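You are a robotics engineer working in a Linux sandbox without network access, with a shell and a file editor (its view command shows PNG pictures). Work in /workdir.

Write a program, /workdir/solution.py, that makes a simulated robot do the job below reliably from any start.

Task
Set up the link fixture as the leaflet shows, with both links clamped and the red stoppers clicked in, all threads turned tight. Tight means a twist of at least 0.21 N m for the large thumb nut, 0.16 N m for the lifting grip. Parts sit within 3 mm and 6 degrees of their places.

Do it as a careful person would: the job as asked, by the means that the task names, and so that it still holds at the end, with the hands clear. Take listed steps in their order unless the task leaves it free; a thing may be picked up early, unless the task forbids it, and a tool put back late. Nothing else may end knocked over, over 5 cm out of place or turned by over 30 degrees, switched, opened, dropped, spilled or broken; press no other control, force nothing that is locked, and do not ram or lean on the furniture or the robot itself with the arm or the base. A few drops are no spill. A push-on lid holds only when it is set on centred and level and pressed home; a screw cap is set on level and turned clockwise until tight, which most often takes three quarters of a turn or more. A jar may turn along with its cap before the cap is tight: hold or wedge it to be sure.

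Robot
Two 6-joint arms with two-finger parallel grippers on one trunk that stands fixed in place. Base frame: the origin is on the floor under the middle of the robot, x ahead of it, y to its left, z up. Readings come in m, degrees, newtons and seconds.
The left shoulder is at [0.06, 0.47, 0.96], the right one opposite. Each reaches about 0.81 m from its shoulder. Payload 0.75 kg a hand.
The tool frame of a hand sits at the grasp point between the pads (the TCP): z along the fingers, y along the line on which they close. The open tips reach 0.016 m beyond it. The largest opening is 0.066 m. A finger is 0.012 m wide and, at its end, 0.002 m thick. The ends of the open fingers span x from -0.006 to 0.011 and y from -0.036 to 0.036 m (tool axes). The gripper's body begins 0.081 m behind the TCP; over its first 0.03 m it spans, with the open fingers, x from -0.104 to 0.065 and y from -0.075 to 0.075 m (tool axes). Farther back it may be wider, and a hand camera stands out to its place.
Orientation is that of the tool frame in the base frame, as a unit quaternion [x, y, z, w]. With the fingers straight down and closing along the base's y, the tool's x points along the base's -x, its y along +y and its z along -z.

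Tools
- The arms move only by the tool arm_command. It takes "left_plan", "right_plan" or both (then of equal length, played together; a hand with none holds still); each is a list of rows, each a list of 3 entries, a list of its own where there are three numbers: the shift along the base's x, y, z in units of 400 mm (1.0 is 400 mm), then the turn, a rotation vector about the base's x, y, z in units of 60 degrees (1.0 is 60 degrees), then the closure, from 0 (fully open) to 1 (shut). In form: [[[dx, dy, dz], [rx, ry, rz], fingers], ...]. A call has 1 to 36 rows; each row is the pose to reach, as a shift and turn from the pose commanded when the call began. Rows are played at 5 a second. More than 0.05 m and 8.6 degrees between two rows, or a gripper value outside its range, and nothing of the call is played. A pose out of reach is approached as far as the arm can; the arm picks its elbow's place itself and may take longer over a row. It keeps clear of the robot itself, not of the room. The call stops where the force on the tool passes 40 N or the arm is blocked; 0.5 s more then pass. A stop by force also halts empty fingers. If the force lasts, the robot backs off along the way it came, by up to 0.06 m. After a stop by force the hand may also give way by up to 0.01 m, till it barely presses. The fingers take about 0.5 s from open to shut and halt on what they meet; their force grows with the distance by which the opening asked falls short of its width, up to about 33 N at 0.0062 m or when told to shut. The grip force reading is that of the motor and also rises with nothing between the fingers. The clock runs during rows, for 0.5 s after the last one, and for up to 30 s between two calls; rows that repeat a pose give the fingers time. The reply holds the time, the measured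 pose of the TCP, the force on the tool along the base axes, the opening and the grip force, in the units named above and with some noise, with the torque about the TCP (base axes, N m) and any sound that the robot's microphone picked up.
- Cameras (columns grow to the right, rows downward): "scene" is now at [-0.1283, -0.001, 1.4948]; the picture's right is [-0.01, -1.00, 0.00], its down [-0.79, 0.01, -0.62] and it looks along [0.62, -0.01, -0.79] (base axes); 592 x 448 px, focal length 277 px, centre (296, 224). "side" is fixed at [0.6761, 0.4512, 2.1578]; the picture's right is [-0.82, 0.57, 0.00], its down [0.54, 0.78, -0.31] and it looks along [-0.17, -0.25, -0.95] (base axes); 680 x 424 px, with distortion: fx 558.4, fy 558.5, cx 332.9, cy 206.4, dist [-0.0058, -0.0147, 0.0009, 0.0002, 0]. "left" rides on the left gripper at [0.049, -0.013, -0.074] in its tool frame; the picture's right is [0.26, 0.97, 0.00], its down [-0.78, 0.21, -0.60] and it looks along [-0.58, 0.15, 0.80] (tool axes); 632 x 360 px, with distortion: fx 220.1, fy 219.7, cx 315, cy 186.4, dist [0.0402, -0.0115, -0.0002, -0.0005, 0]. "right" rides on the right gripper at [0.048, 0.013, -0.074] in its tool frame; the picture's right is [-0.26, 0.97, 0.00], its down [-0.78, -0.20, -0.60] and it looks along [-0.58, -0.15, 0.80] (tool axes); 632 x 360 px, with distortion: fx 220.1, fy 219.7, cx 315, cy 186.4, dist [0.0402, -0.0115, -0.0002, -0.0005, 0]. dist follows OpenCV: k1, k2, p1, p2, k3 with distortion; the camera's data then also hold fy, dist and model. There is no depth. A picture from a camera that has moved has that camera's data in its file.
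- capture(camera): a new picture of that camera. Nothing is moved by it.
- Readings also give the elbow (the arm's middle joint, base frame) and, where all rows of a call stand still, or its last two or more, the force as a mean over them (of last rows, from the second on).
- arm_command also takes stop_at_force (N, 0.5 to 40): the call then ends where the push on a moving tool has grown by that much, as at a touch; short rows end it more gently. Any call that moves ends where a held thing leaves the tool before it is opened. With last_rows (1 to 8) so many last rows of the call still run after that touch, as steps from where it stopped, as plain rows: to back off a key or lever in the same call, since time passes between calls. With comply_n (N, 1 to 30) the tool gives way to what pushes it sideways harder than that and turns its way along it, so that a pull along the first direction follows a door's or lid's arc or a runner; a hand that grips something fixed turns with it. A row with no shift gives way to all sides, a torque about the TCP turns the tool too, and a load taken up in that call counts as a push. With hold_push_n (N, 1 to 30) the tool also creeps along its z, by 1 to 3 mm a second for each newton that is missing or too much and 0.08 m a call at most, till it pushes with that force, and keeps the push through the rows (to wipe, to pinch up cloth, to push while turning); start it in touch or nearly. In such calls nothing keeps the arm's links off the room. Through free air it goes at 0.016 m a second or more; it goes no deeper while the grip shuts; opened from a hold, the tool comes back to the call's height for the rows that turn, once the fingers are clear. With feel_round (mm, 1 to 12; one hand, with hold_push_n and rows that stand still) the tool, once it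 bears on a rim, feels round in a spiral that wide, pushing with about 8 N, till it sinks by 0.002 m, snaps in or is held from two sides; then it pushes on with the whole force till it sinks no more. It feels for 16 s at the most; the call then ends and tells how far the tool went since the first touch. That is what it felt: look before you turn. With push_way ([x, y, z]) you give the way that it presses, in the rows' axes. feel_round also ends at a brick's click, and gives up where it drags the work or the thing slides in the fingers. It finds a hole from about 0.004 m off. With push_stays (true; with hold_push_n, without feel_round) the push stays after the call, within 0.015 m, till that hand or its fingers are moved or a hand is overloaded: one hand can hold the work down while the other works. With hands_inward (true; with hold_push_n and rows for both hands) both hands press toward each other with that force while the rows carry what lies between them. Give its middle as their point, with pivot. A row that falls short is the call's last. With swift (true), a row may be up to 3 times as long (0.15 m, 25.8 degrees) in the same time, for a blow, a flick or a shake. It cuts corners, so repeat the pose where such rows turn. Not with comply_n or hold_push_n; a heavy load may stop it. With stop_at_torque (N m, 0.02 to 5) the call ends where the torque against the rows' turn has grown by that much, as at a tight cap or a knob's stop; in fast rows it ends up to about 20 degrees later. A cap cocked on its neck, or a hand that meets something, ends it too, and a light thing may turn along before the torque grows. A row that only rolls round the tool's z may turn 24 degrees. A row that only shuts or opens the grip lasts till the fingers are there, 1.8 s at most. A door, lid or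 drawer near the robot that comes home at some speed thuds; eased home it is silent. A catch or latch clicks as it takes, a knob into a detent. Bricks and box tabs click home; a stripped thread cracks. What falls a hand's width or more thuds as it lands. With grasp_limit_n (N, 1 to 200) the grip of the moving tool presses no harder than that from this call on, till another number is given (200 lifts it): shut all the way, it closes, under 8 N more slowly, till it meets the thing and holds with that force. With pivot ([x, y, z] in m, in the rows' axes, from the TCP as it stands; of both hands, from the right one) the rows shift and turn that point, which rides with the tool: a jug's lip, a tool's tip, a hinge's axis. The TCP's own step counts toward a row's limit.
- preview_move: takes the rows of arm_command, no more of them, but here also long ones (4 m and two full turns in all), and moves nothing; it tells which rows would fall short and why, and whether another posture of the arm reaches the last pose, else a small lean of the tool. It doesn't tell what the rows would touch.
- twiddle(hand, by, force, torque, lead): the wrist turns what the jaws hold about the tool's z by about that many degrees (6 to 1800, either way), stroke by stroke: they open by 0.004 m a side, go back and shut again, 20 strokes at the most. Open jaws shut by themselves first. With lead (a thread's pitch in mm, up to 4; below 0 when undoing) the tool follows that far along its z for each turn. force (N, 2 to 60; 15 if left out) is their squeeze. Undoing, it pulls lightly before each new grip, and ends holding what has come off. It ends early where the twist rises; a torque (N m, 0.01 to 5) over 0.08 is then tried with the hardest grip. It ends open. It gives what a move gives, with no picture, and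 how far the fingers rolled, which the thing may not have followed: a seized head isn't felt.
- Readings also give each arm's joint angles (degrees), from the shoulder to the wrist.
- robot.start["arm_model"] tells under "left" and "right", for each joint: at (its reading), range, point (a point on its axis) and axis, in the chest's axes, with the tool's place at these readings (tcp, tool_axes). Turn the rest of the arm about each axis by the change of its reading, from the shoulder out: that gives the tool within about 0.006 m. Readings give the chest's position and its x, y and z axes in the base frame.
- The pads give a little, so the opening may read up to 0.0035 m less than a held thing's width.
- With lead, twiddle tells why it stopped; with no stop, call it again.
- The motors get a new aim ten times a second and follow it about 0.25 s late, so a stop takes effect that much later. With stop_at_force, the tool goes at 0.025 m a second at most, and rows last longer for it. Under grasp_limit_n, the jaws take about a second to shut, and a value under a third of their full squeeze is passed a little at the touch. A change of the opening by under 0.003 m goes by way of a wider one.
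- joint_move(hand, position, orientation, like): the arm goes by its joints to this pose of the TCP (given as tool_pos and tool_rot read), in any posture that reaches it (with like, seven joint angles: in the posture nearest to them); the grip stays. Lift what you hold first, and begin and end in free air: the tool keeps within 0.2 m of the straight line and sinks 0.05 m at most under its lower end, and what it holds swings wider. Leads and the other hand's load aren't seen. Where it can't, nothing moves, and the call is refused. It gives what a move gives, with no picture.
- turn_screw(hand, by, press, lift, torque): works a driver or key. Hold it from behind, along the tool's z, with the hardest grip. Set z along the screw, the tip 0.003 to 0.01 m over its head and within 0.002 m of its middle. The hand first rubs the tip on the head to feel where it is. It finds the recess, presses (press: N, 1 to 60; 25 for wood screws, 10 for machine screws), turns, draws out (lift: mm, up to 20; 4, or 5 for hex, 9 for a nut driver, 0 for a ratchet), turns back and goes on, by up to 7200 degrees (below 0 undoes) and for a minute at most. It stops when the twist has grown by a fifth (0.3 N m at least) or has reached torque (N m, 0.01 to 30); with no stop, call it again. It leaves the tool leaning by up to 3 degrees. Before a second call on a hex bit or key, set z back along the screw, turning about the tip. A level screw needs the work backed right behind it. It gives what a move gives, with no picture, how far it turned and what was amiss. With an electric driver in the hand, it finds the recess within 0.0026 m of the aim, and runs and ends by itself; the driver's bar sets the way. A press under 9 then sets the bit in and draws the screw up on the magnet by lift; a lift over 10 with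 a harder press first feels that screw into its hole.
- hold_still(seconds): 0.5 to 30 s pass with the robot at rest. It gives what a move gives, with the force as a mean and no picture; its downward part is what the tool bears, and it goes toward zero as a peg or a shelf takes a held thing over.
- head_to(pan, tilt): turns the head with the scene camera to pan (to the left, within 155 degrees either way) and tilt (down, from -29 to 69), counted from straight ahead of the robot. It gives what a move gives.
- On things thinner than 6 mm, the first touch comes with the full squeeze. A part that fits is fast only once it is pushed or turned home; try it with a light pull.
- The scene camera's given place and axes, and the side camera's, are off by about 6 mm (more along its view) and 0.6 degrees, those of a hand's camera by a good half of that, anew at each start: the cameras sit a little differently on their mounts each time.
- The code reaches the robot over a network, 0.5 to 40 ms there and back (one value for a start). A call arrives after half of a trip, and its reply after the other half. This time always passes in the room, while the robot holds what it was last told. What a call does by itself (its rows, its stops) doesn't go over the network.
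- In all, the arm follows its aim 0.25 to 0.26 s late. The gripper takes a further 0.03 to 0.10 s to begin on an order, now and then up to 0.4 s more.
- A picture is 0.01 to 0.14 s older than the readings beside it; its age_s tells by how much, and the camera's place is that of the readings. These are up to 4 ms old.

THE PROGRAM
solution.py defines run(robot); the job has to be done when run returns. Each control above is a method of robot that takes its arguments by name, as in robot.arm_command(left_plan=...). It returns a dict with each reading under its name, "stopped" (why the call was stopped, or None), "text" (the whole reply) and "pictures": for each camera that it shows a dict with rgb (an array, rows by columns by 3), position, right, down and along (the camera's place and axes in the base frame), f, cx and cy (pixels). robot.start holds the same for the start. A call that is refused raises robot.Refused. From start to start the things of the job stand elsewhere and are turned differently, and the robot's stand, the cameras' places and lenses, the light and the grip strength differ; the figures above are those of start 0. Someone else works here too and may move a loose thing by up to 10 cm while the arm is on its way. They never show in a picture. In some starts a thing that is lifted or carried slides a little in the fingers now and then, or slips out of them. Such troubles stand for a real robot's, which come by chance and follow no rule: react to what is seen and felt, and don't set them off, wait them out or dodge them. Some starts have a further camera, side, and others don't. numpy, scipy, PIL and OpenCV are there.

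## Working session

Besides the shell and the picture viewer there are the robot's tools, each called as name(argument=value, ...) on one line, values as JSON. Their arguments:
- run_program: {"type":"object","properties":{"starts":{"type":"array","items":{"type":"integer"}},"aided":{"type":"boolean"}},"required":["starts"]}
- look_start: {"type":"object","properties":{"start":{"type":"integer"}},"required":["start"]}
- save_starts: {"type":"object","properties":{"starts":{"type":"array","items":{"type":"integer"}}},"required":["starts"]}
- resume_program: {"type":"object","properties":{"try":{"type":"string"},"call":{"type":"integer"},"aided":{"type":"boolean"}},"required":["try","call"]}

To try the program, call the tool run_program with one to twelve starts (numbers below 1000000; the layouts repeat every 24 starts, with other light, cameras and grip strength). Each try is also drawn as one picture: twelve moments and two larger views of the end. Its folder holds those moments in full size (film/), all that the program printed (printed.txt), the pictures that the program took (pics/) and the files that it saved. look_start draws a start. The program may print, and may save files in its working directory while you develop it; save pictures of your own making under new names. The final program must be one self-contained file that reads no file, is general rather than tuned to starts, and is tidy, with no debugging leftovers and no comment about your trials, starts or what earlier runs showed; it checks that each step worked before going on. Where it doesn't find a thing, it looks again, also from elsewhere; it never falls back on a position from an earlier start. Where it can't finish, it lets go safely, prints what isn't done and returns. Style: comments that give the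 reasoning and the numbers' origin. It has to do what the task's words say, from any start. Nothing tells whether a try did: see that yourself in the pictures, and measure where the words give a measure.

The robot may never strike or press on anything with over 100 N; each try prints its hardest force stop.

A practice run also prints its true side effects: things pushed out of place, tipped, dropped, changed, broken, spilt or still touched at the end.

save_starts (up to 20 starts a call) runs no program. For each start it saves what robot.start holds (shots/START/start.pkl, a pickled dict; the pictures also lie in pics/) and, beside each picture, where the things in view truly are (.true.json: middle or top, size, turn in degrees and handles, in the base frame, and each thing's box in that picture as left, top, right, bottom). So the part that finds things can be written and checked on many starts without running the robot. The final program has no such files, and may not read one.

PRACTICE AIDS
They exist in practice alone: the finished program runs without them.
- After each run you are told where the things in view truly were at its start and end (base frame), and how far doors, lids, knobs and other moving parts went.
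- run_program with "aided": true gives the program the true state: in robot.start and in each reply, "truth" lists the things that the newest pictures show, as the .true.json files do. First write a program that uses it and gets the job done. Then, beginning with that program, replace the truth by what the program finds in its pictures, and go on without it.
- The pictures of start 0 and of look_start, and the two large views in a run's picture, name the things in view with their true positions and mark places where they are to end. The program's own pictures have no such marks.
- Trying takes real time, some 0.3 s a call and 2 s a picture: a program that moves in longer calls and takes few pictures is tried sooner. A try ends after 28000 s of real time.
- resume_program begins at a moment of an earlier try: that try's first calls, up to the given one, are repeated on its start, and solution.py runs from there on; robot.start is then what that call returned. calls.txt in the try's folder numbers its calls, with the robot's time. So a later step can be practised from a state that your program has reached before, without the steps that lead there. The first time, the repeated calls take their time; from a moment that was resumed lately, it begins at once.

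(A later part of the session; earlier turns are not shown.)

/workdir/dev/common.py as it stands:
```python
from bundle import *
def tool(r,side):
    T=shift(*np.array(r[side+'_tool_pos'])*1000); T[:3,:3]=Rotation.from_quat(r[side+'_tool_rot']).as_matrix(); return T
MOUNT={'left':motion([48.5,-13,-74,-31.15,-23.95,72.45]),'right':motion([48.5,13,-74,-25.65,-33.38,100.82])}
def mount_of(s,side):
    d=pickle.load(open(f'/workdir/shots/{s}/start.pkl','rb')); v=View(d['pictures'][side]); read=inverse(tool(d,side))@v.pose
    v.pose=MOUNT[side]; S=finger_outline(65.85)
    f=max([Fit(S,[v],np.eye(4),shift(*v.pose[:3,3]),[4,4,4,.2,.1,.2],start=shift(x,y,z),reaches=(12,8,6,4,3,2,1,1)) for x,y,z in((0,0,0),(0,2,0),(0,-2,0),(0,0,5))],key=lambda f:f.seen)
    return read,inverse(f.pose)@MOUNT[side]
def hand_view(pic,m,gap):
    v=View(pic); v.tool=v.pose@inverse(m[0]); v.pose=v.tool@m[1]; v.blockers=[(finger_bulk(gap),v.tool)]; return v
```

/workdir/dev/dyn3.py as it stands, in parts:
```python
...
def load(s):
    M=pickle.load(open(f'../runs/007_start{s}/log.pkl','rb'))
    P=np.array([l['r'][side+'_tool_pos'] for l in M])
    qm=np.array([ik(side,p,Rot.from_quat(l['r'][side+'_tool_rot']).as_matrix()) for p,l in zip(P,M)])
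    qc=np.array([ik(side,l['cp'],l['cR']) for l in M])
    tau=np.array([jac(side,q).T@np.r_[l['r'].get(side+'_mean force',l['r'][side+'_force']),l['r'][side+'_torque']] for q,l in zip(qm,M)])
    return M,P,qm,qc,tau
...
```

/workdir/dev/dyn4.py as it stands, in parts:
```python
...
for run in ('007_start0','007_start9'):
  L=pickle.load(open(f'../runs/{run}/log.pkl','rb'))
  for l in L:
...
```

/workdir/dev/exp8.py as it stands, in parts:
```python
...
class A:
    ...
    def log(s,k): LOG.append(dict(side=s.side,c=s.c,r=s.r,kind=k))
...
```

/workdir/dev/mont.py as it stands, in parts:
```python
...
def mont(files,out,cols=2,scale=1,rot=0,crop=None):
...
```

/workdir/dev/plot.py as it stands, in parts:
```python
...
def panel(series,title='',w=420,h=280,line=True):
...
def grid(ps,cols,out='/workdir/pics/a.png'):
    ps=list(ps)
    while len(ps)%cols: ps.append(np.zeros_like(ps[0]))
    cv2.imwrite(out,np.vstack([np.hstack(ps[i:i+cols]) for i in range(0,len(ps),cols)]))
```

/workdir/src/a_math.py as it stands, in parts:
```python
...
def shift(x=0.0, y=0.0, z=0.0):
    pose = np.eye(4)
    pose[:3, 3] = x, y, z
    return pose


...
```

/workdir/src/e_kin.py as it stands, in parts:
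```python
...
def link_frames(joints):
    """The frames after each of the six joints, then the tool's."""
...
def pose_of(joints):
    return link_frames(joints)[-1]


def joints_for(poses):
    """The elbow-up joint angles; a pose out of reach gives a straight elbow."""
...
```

run_program(starts=[6,8,12,3,14,20])

```text
start 6: the program ran to its end; ended at 121 s after 109 calls; force stops 0; side effects: none; picture: runs/008_start6/film.png
truly, at the start (base frame, m): locating pin middle [0.358, 0.368, 0.758], turned 81.0 degrees; locating pin middle [0.689, 0.437, 0.758], turned -108.0 degrees; locating pin middle [0.437, 0.334, 0.758], turned -66.0 degrees; locating pin middle [0.555, 0.204, 0.749], turned 9.0 degrees; heel post middle [0.351, 0.089, 0.766], turned -35.0 degrees; heel post middle [0.402, 0.035, 0.766], turned -35.0 degrees; datum ball pin middle [0.674, 0.1, 0.765], turned 44.0 degrees; setting block middle [0.431, -0.278, 0.752], turned 26.0 degrees; milled link middle [0.41, 0.228, 0.748], turned 76.0 degrees; fixture strap middle [0.397, -0.191, 0.746], turned -80.0 degrees; thick washer middle [0.493, -0.201, 0.758], turned -91.0 degrees; milled link middle [0.424, 0.436, 0.748], turned 1.0 degrees; fixture strap middle [0.579, -0.29, 0.746], turned -131.0 degrees; thick washer middle [0.492, -0.257, 0.758], turned -91.0 degrees; chip stopper middle [0.39, 0.307, 0.749], turned 119.0 degrees; chip stopper middle [0.616, 0.205, 0.749], turned 58.0 degrees
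truly, at the end (base frame, m): locating pin middle [0.358, 0.368, 0.758], turned 81.0 degrees; locating pin middle [0.689, 0.437, 0.758], turned -108.0 degrees; locating pin middle [0.437, 0.334, 0.758], turned -66.0 degrees; locating pin middle [0.555, 0.204, 0.749], turned 9.0 degrees; heel post middle [0.351, 0.089, 0.766], turned -35.0 degrees; heel post middle [0.402, 0.035, 0.766], turned -35.0 degrees; datum ball pin middle [0.674, 0.1, 0.765], turned 44.0 degrees; setting block middle [0.431, -0.278, 0.752], turned 26.0 degrees; milled link middle [0.41, 0.228, 0.748], turned 76.0 degrees; fixture strap middle [0.397, -0.191, 0.746], turned -80.0 degrees; thick washer middle [0.493, -0.201, 0.758], turned -91.0 degrees; milled link middle [0.424, 0.436, 0.748], turned 1.0 degrees; fixture strap middle [0.579, -0.29, 0.746], turned -131.0 degrees; thick washer middle [0.492, -0.257, 0.758], turned -91.0 degrees; chip stopper middle [0.39, 0.307, 0.749], turned 119.0 degrees; chip stopper middle [0.616, 0.205, 0.749], turned 58.0 degrees
wall 1797942535.4211504 158.52510905265808

start 8: the program ran to its end; ended at 120 s after 109 calls; force stops 0; side effects: none; picture: runs/008_start8/film.png
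truly, at the start (base frame, m): locating pin middle [0.618, 0.418, 0.758], turned -60.0 degrees; locating pin middle [0.685, 0.417, 0.758], turned 8.0 degrees; locating pin middle [0.449, 0.396, 0.758], turned 55.0 degrees; locating pin middle [0.68, 0.163, 0.758], turned -27.0 degrees; heel post middle [0.712, 0.229, 0.766], turned 8.0 degrees; heel post middle [0.466, 0.443, 0.766], turned -151.0 degrees; datum ball pin middle [0.394, 0.437, 0.765], turned -35.0 degrees; setting block middle [0.384, -0.072, 0.752], turned 95.0 degrees; milled link middle [0.4, 0.337, 0.748], turned -15.0 degrees; fixture strap middle [0.374, 0.212, 0.746], turned -166.0 degrees; thick washer middle [0.457, 0.016, 0.758], turned -103.0 degrees; milled link middle [0.376, 0.546, 0.748], turned 65.0 degrees; fixture strap middle [0.608, -0.112, 0.746], turned -46.0 degrees; thick washer middle [0.444, -0.039, 0.758], turned -103.0 degrees; chip stopper middle [0.412, 0.271, 0.749], turned 50.0 degrees; chip stopper middle [0.546, 0.625, 0.749], turned -53.0 degrees
truly, at the end (base frame, m): locating pin middle [0.618, 0.418, 0.758], turned -60.0 degrees; locating pin middle [0.685, 0.417, 0.758], turned 8.0 degrees; locating pin middle [0.449, 0.396, 0.758], turned 55.0 degrees; locating pin middle [0.68, 0.163, 0.758], turned -27.0 degrees; heel post middle [0.712, 0.229, 0.766], turned 8.0 degrees; heel post middle [0.466, 0.443, 0.766], turned -151.0 degrees; datum ball pin middle [0.394, 0.437, 0.765], turned -35.0 degrees; setting block middle [0.384, -0.072, 0.752], turned 95.0 degrees; milled link middle [0.4, 0.337, 0.748], turned -15.0 degrees; fixture strap middle [0.374, 0.212, 0.746], turned -166.0 degrees; thick washer middle [0.457, 0.016, 0.758], turned -103.0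 degrees; milled link middle [0.376, 0.546, 0.748], turned 65.0 degrees; fixture strap middle [0.608, -0.112, 0.746], turned -46.0 degrees; thick washer middle [0.444, -0.039, 0.758], turned -103.0 degrees; chip stopper middle [0.412, 0.271, 0.749], turned 50.0 degrees; chip stopper middle [0.546, 0.625, 0.749], turned -53.0 degrees
wall 1797942570.1777654 145.06126999855042

start 12: the program ran to its end; ended at 121 s after 109 calls; force stops 0; side effects: none; picture: runs/008_start12/film.png
truly, at the start (base frame, m): locating pin middle [0.73, 0.338, 0.758], turned 45.0 degrees; locating pin middle [0.472, 0.385, 0.758], turned 165.0 degrees; locating pin middle [0.602, 0.513, 0.758], turned 115.0 degrees; locating pin middle [0.402, 0.429, 0.758], turned 58.0 degrees; heel post middle [0.517, 0.478, 0.75], turned 178.0 degrees; heel post middle [0.678, 0.236, 0.766], turned 33.0 degrees; datum ball pin middle [0.703, 0.388, 0.765], turned -20.0 degrees; setting block middle [0.401, -0.247, 0.752], turned -144.0 degrees; milled link middle [0.394, 0.1, 0.748], turned -121.0 degrees; fixture strap middle [0.658, -0.162, 0.746], turned 92.0 degrees; thick washer middle [0.493, -0.161, 0.758], turned -75.0 degrees; milled link middle [0.405, 0.209, 0.748], turned -28.0 degrees; fixture strap middle [0.74, -0.277, 0.746], turned 42.0 degrees; thick washer middle [0.507, -0.215, 0.758], turned -75.0 degrees; chip stopper middle [0.679, 0.447, 0.749], turned 75.0 degrees; chip stopper middle [0.403, 0.283, 0.749], turned 8.0 degrees
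truly, at the end (base frame, m): locating pin middle [0.73, 0.338, 0.758], turned 45.0 degrees; locating pin middle [0.472, 0.385, 0.758], turned 165.0 degrees; locating pin middle [0.602, 0.513, 0.758], turned 115.0 degrees; locating pin middle [0.402, 0.429, 0.758], turned 58.0 degrees; heel post middle [0.517, 0.478, 0.75], turned 178.0 degrees; heel post middle [0.678, 0.236, 0.766], turned 33.0 degrees; datum ball pin middle [0.703, 0.388, 0.765], turned -20.0 degrees; setting block middle [0.401, -0.247, 0.752], turned -144.0 degrees; milled link middle [0.394, 0.1, 0.748], turned -121.0 degrees; fixture strap middle [0.658, -0.162, 0.746], turned 92.0 degrees; thick washer middle [0.493, -0.161, 0.758], turned -75.0 degrees; milled link middle [0.405, 0.209, 0.748], turned -28.0 degrees; fixture strap middle [0.74, -0.277, 0.746], turned 42.0 degrees; thick washer middle [0.507, -0.215, 0.758], turned -75.0 degrees; chip stopper middle [0.679, 0.447, 0.749], turned 75.0 degrees; chip stopper middle [0.403, 0.283, 0.749], turned 8.0 degrees
wall 1797942535.553962 161.9903690814972

start 3: the program ran to its end; ended at 120 s after 109 calls; force stops 0; side effects: none; picture: runs/008_start3/film.png
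truly, at the start (base frame, m): locating pin middle [0.389, 0.199, 0.758], turned -53.0 degrees; locating pin middle [0.441, 0.29, 0.758], turned -28.0 degrees; locating pin middle [0.386, 0.1, 0.758], turned 8.0 degrees; locating pin middle [0.429, 0.216, 0.758], turned -122.0 degrees; heel post middle [0.756, 0.317, 0.766], turned 165.0 degrees; heel post middle [0.676, 0.467, 0.766], turned -102.0 degrees; datum ball pin middle [0.422, 0.144, 0.765], turned 49.0 degrees; setting block middle [0.43, -0.007, 0.752], turned 5.0 degrees; milled link middle [0.414, 0.433, 0.748], turned 129.0 degrees; fixture strap middle [0.613, -0.155, 0.746], turned 106.0 degrees; thick washer middle [0.398, -0.137, 0.758], turned -93.0 degrees; milled link middle [0.504, 0.526, 0.748], turned -157.0 degrees; fixture strap middle [0.476, -0.282, 0.746], turned -69.0 degrees; thick washer middle [0.394, -0.192, 0.758], turned -93.0 degrees; chip stopper middle [0.347, 0.268, 0.749], turned -53.0 degrees; chip stopper middle [0.405, 0.041, 0.749], turned -69.0 degrees
truly, at the end (base frame, m): locating pin middle [0.389, 0.199, 0.758], turned -53.0 degrees; locating pin middle [0.441, 0.29, 0.758], turned -28.0 degrees; locating pin middle [0.386, 0.1, 0.758], turned 8.0 degrees; locating pin middle [0.429, 0.216, 0.758], turned -122.0 degrees; heel post middle [0.756, 0.317, 0.766], turned 165.0 degrees; heel post middle [0.676, 0.467, 0.766], turned -102.0 degrees; datum ball pin middle [0.422, 0.144, 0.765], turned 49.0 degrees; setting block middle [0.43, -0.007, 0.752], turned 5.0 degrees; milled link middle [0.414, 0.433, 0.748], turned 129.0 degrees; fixture strap middle [0.613, -0.155, 0.746], turned 106.0 degrees; thick washer middle [0.398, -0.137, 0.758], turned -93.0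 degrees; milled link middle [0.504, 0.526, 0.748], turned -157.0 degrees; fixture strap middle [0.476, -0.282, 0.746], turned -69.0 degrees; thick washer middle [0.394, -0.192, 0.758], turned -93.0 degrees; chip stopper middle [0.347, 0.268, 0.749], turned -53.0 degrees; chip stopper middle [0.405, 0.041, 0.749], turned -69.0 degrees
wall 1797942534.4436224 156.60329127311707

start 14: the program ran to its end; ended at 118 s after 109 calls; force stops 0; side effects: none; picture: runs/008_start14/film.png
truly, at the start (base frame, m): locating pin middle [0.47, 0.432, 0.758], turned 120.0 degrees; locating pin middle [0.687, 0.113, 0.758], turned 13.0 degrees; locating pin middle [0.46, 0.299, 0.758], turned -170.0 degrees; locating pin middle [0.681, 0.071, 0.758], turned 16.0 degrees; heel post middle [0.63, 0.204, 0.766], turned 100.0 degrees; heel post middle [0.416, -0.011, 0.766], turned 51.0 degrees; datum ball pin middle [0.691, 0.197, 0.765], turned 102.0 degrees; setting block middle [0.517, -0.343, 0.752], turned 73.0 degrees; milled link middle [0.394, 0.425, 0.748], turned -152.0 degrees; fixture strap middle [0.374, 0.047, 0.746], turned 94.0 degrees; thick washer middle [0.471, -0.181, 0.758], turned -77.0 degrees; milled link middle [0.411, 0.23, 0.748], turned -48.0 degrees; fixture strap middle [0.585, -0.25, 0.746], turned 20.0 degrees; thick washer middle [0.484, -0.235, 0.758], turned -77.0 degrees; chip stopper middle [0.394, 0.35, 0.749], turned -6.0 degrees; chip stopper middle [0.589, 0.21, 0.749], turned 1.0 degrees
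truly, at the end (base frame, m): locating pin middle [0.47, 0.432, 0.758], turned 120.0 degrees; locating pin middle [0.687, 0.113, 0.758], turned 13.0 degrees; locating pin middle [0.46, 0.299, 0.758], turned -170.0 degrees; locating pin middle [0.681, 0.071, 0.758], turned 16.0 degrees; heel post middle [0.63, 0.204, 0.766], turned 100.0 degrees; heel post middle [0.416, -0.011, 0.766], turned 51.0 degrees; datum ball pin middle [0.691, 0.197, 0.765], turned 102.0 degrees; setting block middle [0.517, -0.343, 0.752], turned 73.0 degrees; milled link middle [0.394, 0.425, 0.748], turned -152.0 degrees; fixture strap middle [0.374, 0.047, 0.746], turned 94.0 degrees; thick washer middle [0.471, -0.181, 0.758], turned -77.0 degrees; milled link middle [0.411, 0.23, 0.748], turned -48.0 degrees; fixture strap middle [0.585, -0.25, 0.746], turned 20.0 degrees; thick washer middle [0.484, -0.235, 0.758], turned -77.0 degrees; chip stopper middle [0.394, 0.35, 0.749], turned -6.0 degrees; chip stopper middle [0.589, 0.21, 0.749], turned 1.0 degrees
wall 1797942570.5352013 141.9540877342224

start 20: the program ran to its end; ended at 121 s after 109 calls; force stops 0; side effects: none; picture: runs/008_start20/film.png
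truly, at the start (base frame, m): locating pin middle [0.608, 0.479, 0.758], turned 95.0 degrees; locating pin middle [0.354, 0.324, 0.758], turned 25.0 degrees; locating pin middle [0.471, 0.26, 0.758], turned -105.0 degrees; locating pin middle [0.514, 0.214, 0.758], turned -63.0 degrees; heel post middle [0.7, 0.275, 0.75], turned 90.0 degrees; heel post middle [0.426, 0.203, 0.766], turned 19.0 degrees; datum ball pin middle [0.71, 0.135, 0.765], turned -128.0 degrees; setting block middle [0.397, -0.149, 0.752], turned 57.0 degrees; milled link middle [0.416, 0.04, 0.748], turned -64.0 degrees; fixture strap middle [0.631, -0.257, 0.746], turned 120.0 degrees; thick washer middle [0.526, -0.239, 0.758], turned -85.0 degrees; milled link middle [0.447, 0.368, 0.748], turned 64.0 degrees; fixture strap middle [0.396, -0.236, 0.746], turned 143.0 degrees; thick washer middle [0.53, -0.294, 0.758], turned -85.0 degrees; chip stopper middle [0.694, 0.358, 0.749], turned 152.0 degrees; chip stopper middle [0.336, 0.229, 0.749], turned 101.0 degrees
truly, at the end (base frame, m): locating pin middle [0.608, 0.479, 0.758], turned 95.0 degrees; locating pin middle [0.354, 0.324, 0.758], turned 25.0 degrees; locating pin middle [0.471, 0.26, 0.758], turned -105.0 degrees; locating pin middle [0.514, 0.214, 0.758], turned -63.0 degrees; heel post middle [0.7, 0.275, 0.75], turned 90.0 degrees; heel post middle [0.426, 0.203, 0.766], turned 19.0 degrees; datum ball pin middle [0.71, 0.135, 0.765], turned -128.0 degrees; setting block middle [0.397, -0.149, 0.752], turned 57.0 degrees; milled link middle [0.416, 0.04, 0.748], turned -64.0 degrees; fixture strap middle [0.631, -0.257, 0.746], turned 120.0 degrees; thick washer middle [0.526, -0.239, 0.758], turned -85.0 degrees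; milled link middle [0.447, 0.368, 0.748], turned 64.0 degrees; fixture strap middle [0.396, -0.236, 0.746], turned 143.0 degrees; thick washer middle [0.53, -0.294, 0.758], turned -85.0 degrees; chip stopper middle [0.694, 0.358, 0.749], turned 152.0 degrees; chip stopper middle [0.336, 0.229, 0.749], turned 101.0 degrees
wall 1797942535.615031 159.37024569511414
```

```bash
cd /workdir/dev; export OMP_NUM_THREADS=1 OPENBLAS_NUM_THREADS=1; cat > dyn5.py <<'E'
from common import *
from plot import *
R=[]
for run in sorted(glob.glob('../runs/008_*')):
  L=[l for l in pickle.load(open(f'{run}/log.pkl','rb')) if 'side' in l]
  for a,l in zip(L,L[1:]):
    if a['side']!=l['side']: continue
    side=l['side']; B=shift(-60,-470 if side=='left' else 470,-960); q=joints_for(B@tool(l['r'],side))
    R.append(np.r_[q,q-l['c'],l['c']-a['c'],['go','far','down','down2','up','jm'].index(l['kind']),int(run.split('start')[1]),side=='left'])
R=np.array(R); q,e,d,k=R[:,:6],R[:,6:12],R[:,12:18],R[:,18]
F=link_frames(q); rad=F[0][:,:3,0]
el,wr,tc=[np.sum(f[:,:3,3]*rad,1) for f in (F[2],F[3],F[6])]
ps=[panel([(x[k==i],e[k==i,j]) for i in range(5)],f'j{j}',line=False) for j,x in ((0,np.arcsinh(d[:,0]*10)),(1,wr),(2,np.arcsinh(d[:,2]*10)),(3,np.arcsinh(d[:,3]*10)),(4,np.arcsinh(d[:,4]*10)),(5,np.arcsinh(d[:,5]*10)))]
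grid(ps,3)
for j in range(6):
    m=(abs(d[:,j])>[1,3,1.5,1.2,1.2,1.2][j])&(k<5); s=np.sign(d[m,j]); X=np.c_[np.ones(m.sum()),el[m]/300,(wr-el)[m]/300,(tc-wr)[m]/200]
    for nm,A in (('c',np.c_[X,s]),('v',np.c_[X,X*s[:,None]])):
        x=np.linalg.lstsq(A,e[m,j],rcond=None)[0]; r=e[m,j]-A@x; print(j,m.sum(),x,r.std().round(3),[r[k[m]==i].std().round(2) for i in (0,1,2,4)])
E
python dyn5.py 2>/dev/null
```

```text
0 227 [-0.68 -0.06  0.73  0.16 -0.16] 0.235 [np.float64(0.26), np.float64(0.18), np.float64(nan), np.float64(nan)]
0 227 [-0.79 -0.07  0.85  0.15 -0.04  0.19 -0.24 -0.07] 0.231 [np.float64(0.25), np.float64(0.19), np.float64(nan), np.float64(nan)]
1 290 [ 0.15  0.07  0.89  0.45 -1.24] 0.914 [np.float64(1.35), np.float64(0.56), np.float64(0.22), np.float64(0.35)]
1 290 [-1.39 -0.54  3.05  0.52 -3.02 -2.09  3.15  0.4 ] 0.82 [np.float64(1.16), np.float64(0.64), np.float64(0.38), np.float64(0.19)]
2 382 [ 4.62  2.42 -5.66 -0.58 -0.72] 1.513 [np.float64(2.27), np.float64(1.03), np.float64(0.43), np.float64(0.52)]
2 382 [ 7.07  2.45 -8.22 -0.57 -7.72 -2.25  8.75  0.68] 1.469 [np.float64(2.14), np.float64(1.06), np.float64(0.36), np.float64(0.63)]
3 237 [ 0.15  0.09 -0.24 -0.   -0.19] 0.223 [np.float64(0.15), np.float64(0.24), np.float64(0.26), np.float64(0.25)]
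3 237 [ 0.22  0.09 -0.31 -0.02 -0.38  0.01  0.22 -0.15] 0.218 [np.float64(0.15), np.float64(0.23), np.float64(0.25), np.float64(0.25)]
4 379 [-2.37 -1.34  3.14  0.42 -0.35] 0.796 [np.float64(1.18), np.float64(0.57), np.float64(0.27), np.float64(0.31)]
4 379 [-2.45 -1.06  3.02  0.4  -3.29 -1.09  3.79  0.34] 0.779 [np.float64(1.14), np.float64(0.57), np.float64(0.24), np.float64(0.35)]
5 271 [ 0.56  0.08 -0.66  0.02 -0.23] 0.306 [np.float64(0.26), np.float64(0.34), np.float64(0.33), np.float64(0.28)]
5 271 [ 0.45  0.05 -0.53  0.03  0.21  0.15 -0.54 -0.17] 0.304 [np.float64(0.27), np.float64(0.33), np.float64(0.33), np.float64(0.27)]
```

View /workdir/pics/a.png

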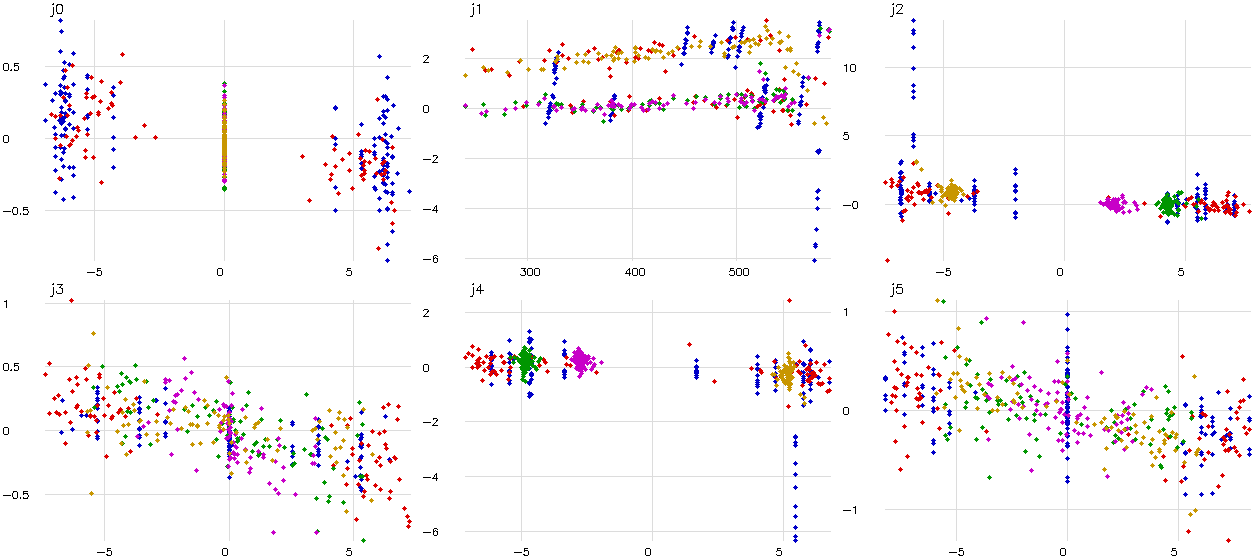

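```bash
cd /workdir/dev; export OMP_NUM_THREADS=1 OPENBLAS_NUM_THREADS=1; sed -i '/^for j in range(6):/,$d' dyn5.py; cat >> dyn5.py <<'E'
ok=(k>=1)&(k<5)&(q[:,2]>33)
for j in range(6):
  for sg in (1,-1):
    m=ok&(sg*d[:,j]>[1,3,1.5,1.2,1.2,1.2][j]); 
    A=np.c_[np.ones(m.sum()),el[m]/300,(wr-el)[m]/300,(tc-wr)[m]/200][:,[[0],[1,2,3],[2,3],[0],[0,3],[0]][j]]
    x=np.linalg.lstsq(A,e[m,j],rcond=None)[0]; r=e[m,j]-A@x; g=R[m,19]*2+R[m,20]
    print(j,sg,m.sum(),x,r.std().round(3),'between',np.std([r[g==i].mean() for i in np.unique(g)]).round(2))
m=ok&(k==2); P=pose_of(q); C=pose_of(q-e); E=np.einsum('nji,nj->ni',F[0][:,:3,:3],P[:,:3,3]-C[:,:3,3])
print(E[m].mean(0),E[m].std(0)); i=np.flatnonzero(m); print((E[i+1]-E[i]).mean(0),(E[i+1]-E[i]).std(0))
L=pickle.load(open('../runs/008_start6/log.pkl','rb'))
mont([l['r']['pictures'][l['cap']]['rgb'][::-1,::-1].copy() for l in L if l.get('cap')=='left'],'../pics/a.png',3,0.8)
E
python dyn5.py 2>/dev/null
```

```text
0 1 38 [-0.21] 0.177 between 0.1
0 -1 42 [0.15] 0.2 between 0.12
1 1 76 [ 0.33 -0.03 -0.04] 0.271 between 0.09
1 -1 99 [1.37 1.73 0.35] 0.231 between 0.12
2 1 124 [-0.08 -0.05] 0.361 between 0.15
2 -1 119 [0.89 0.36] 0.438 between 0.17
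3 1 84 [-0.23] 0.268 between 0.09
3 -1 81 [0.2] 0.222 between 0.1
4 1 115 [-0.28  0.14] 0.277 between 0.11
4 -1 125 [0.16 0.13] 0.256 between 0.1
5 1 91 [-0.25] 0.317 between 0.12
5 -1 92 [0.24] 0.341 between 0.16
[-0.91 -0.08 -2.94] [1.27 1.21 5.68]
[-0.11  0.    0.08] [0.7  0.32 0.86]
```

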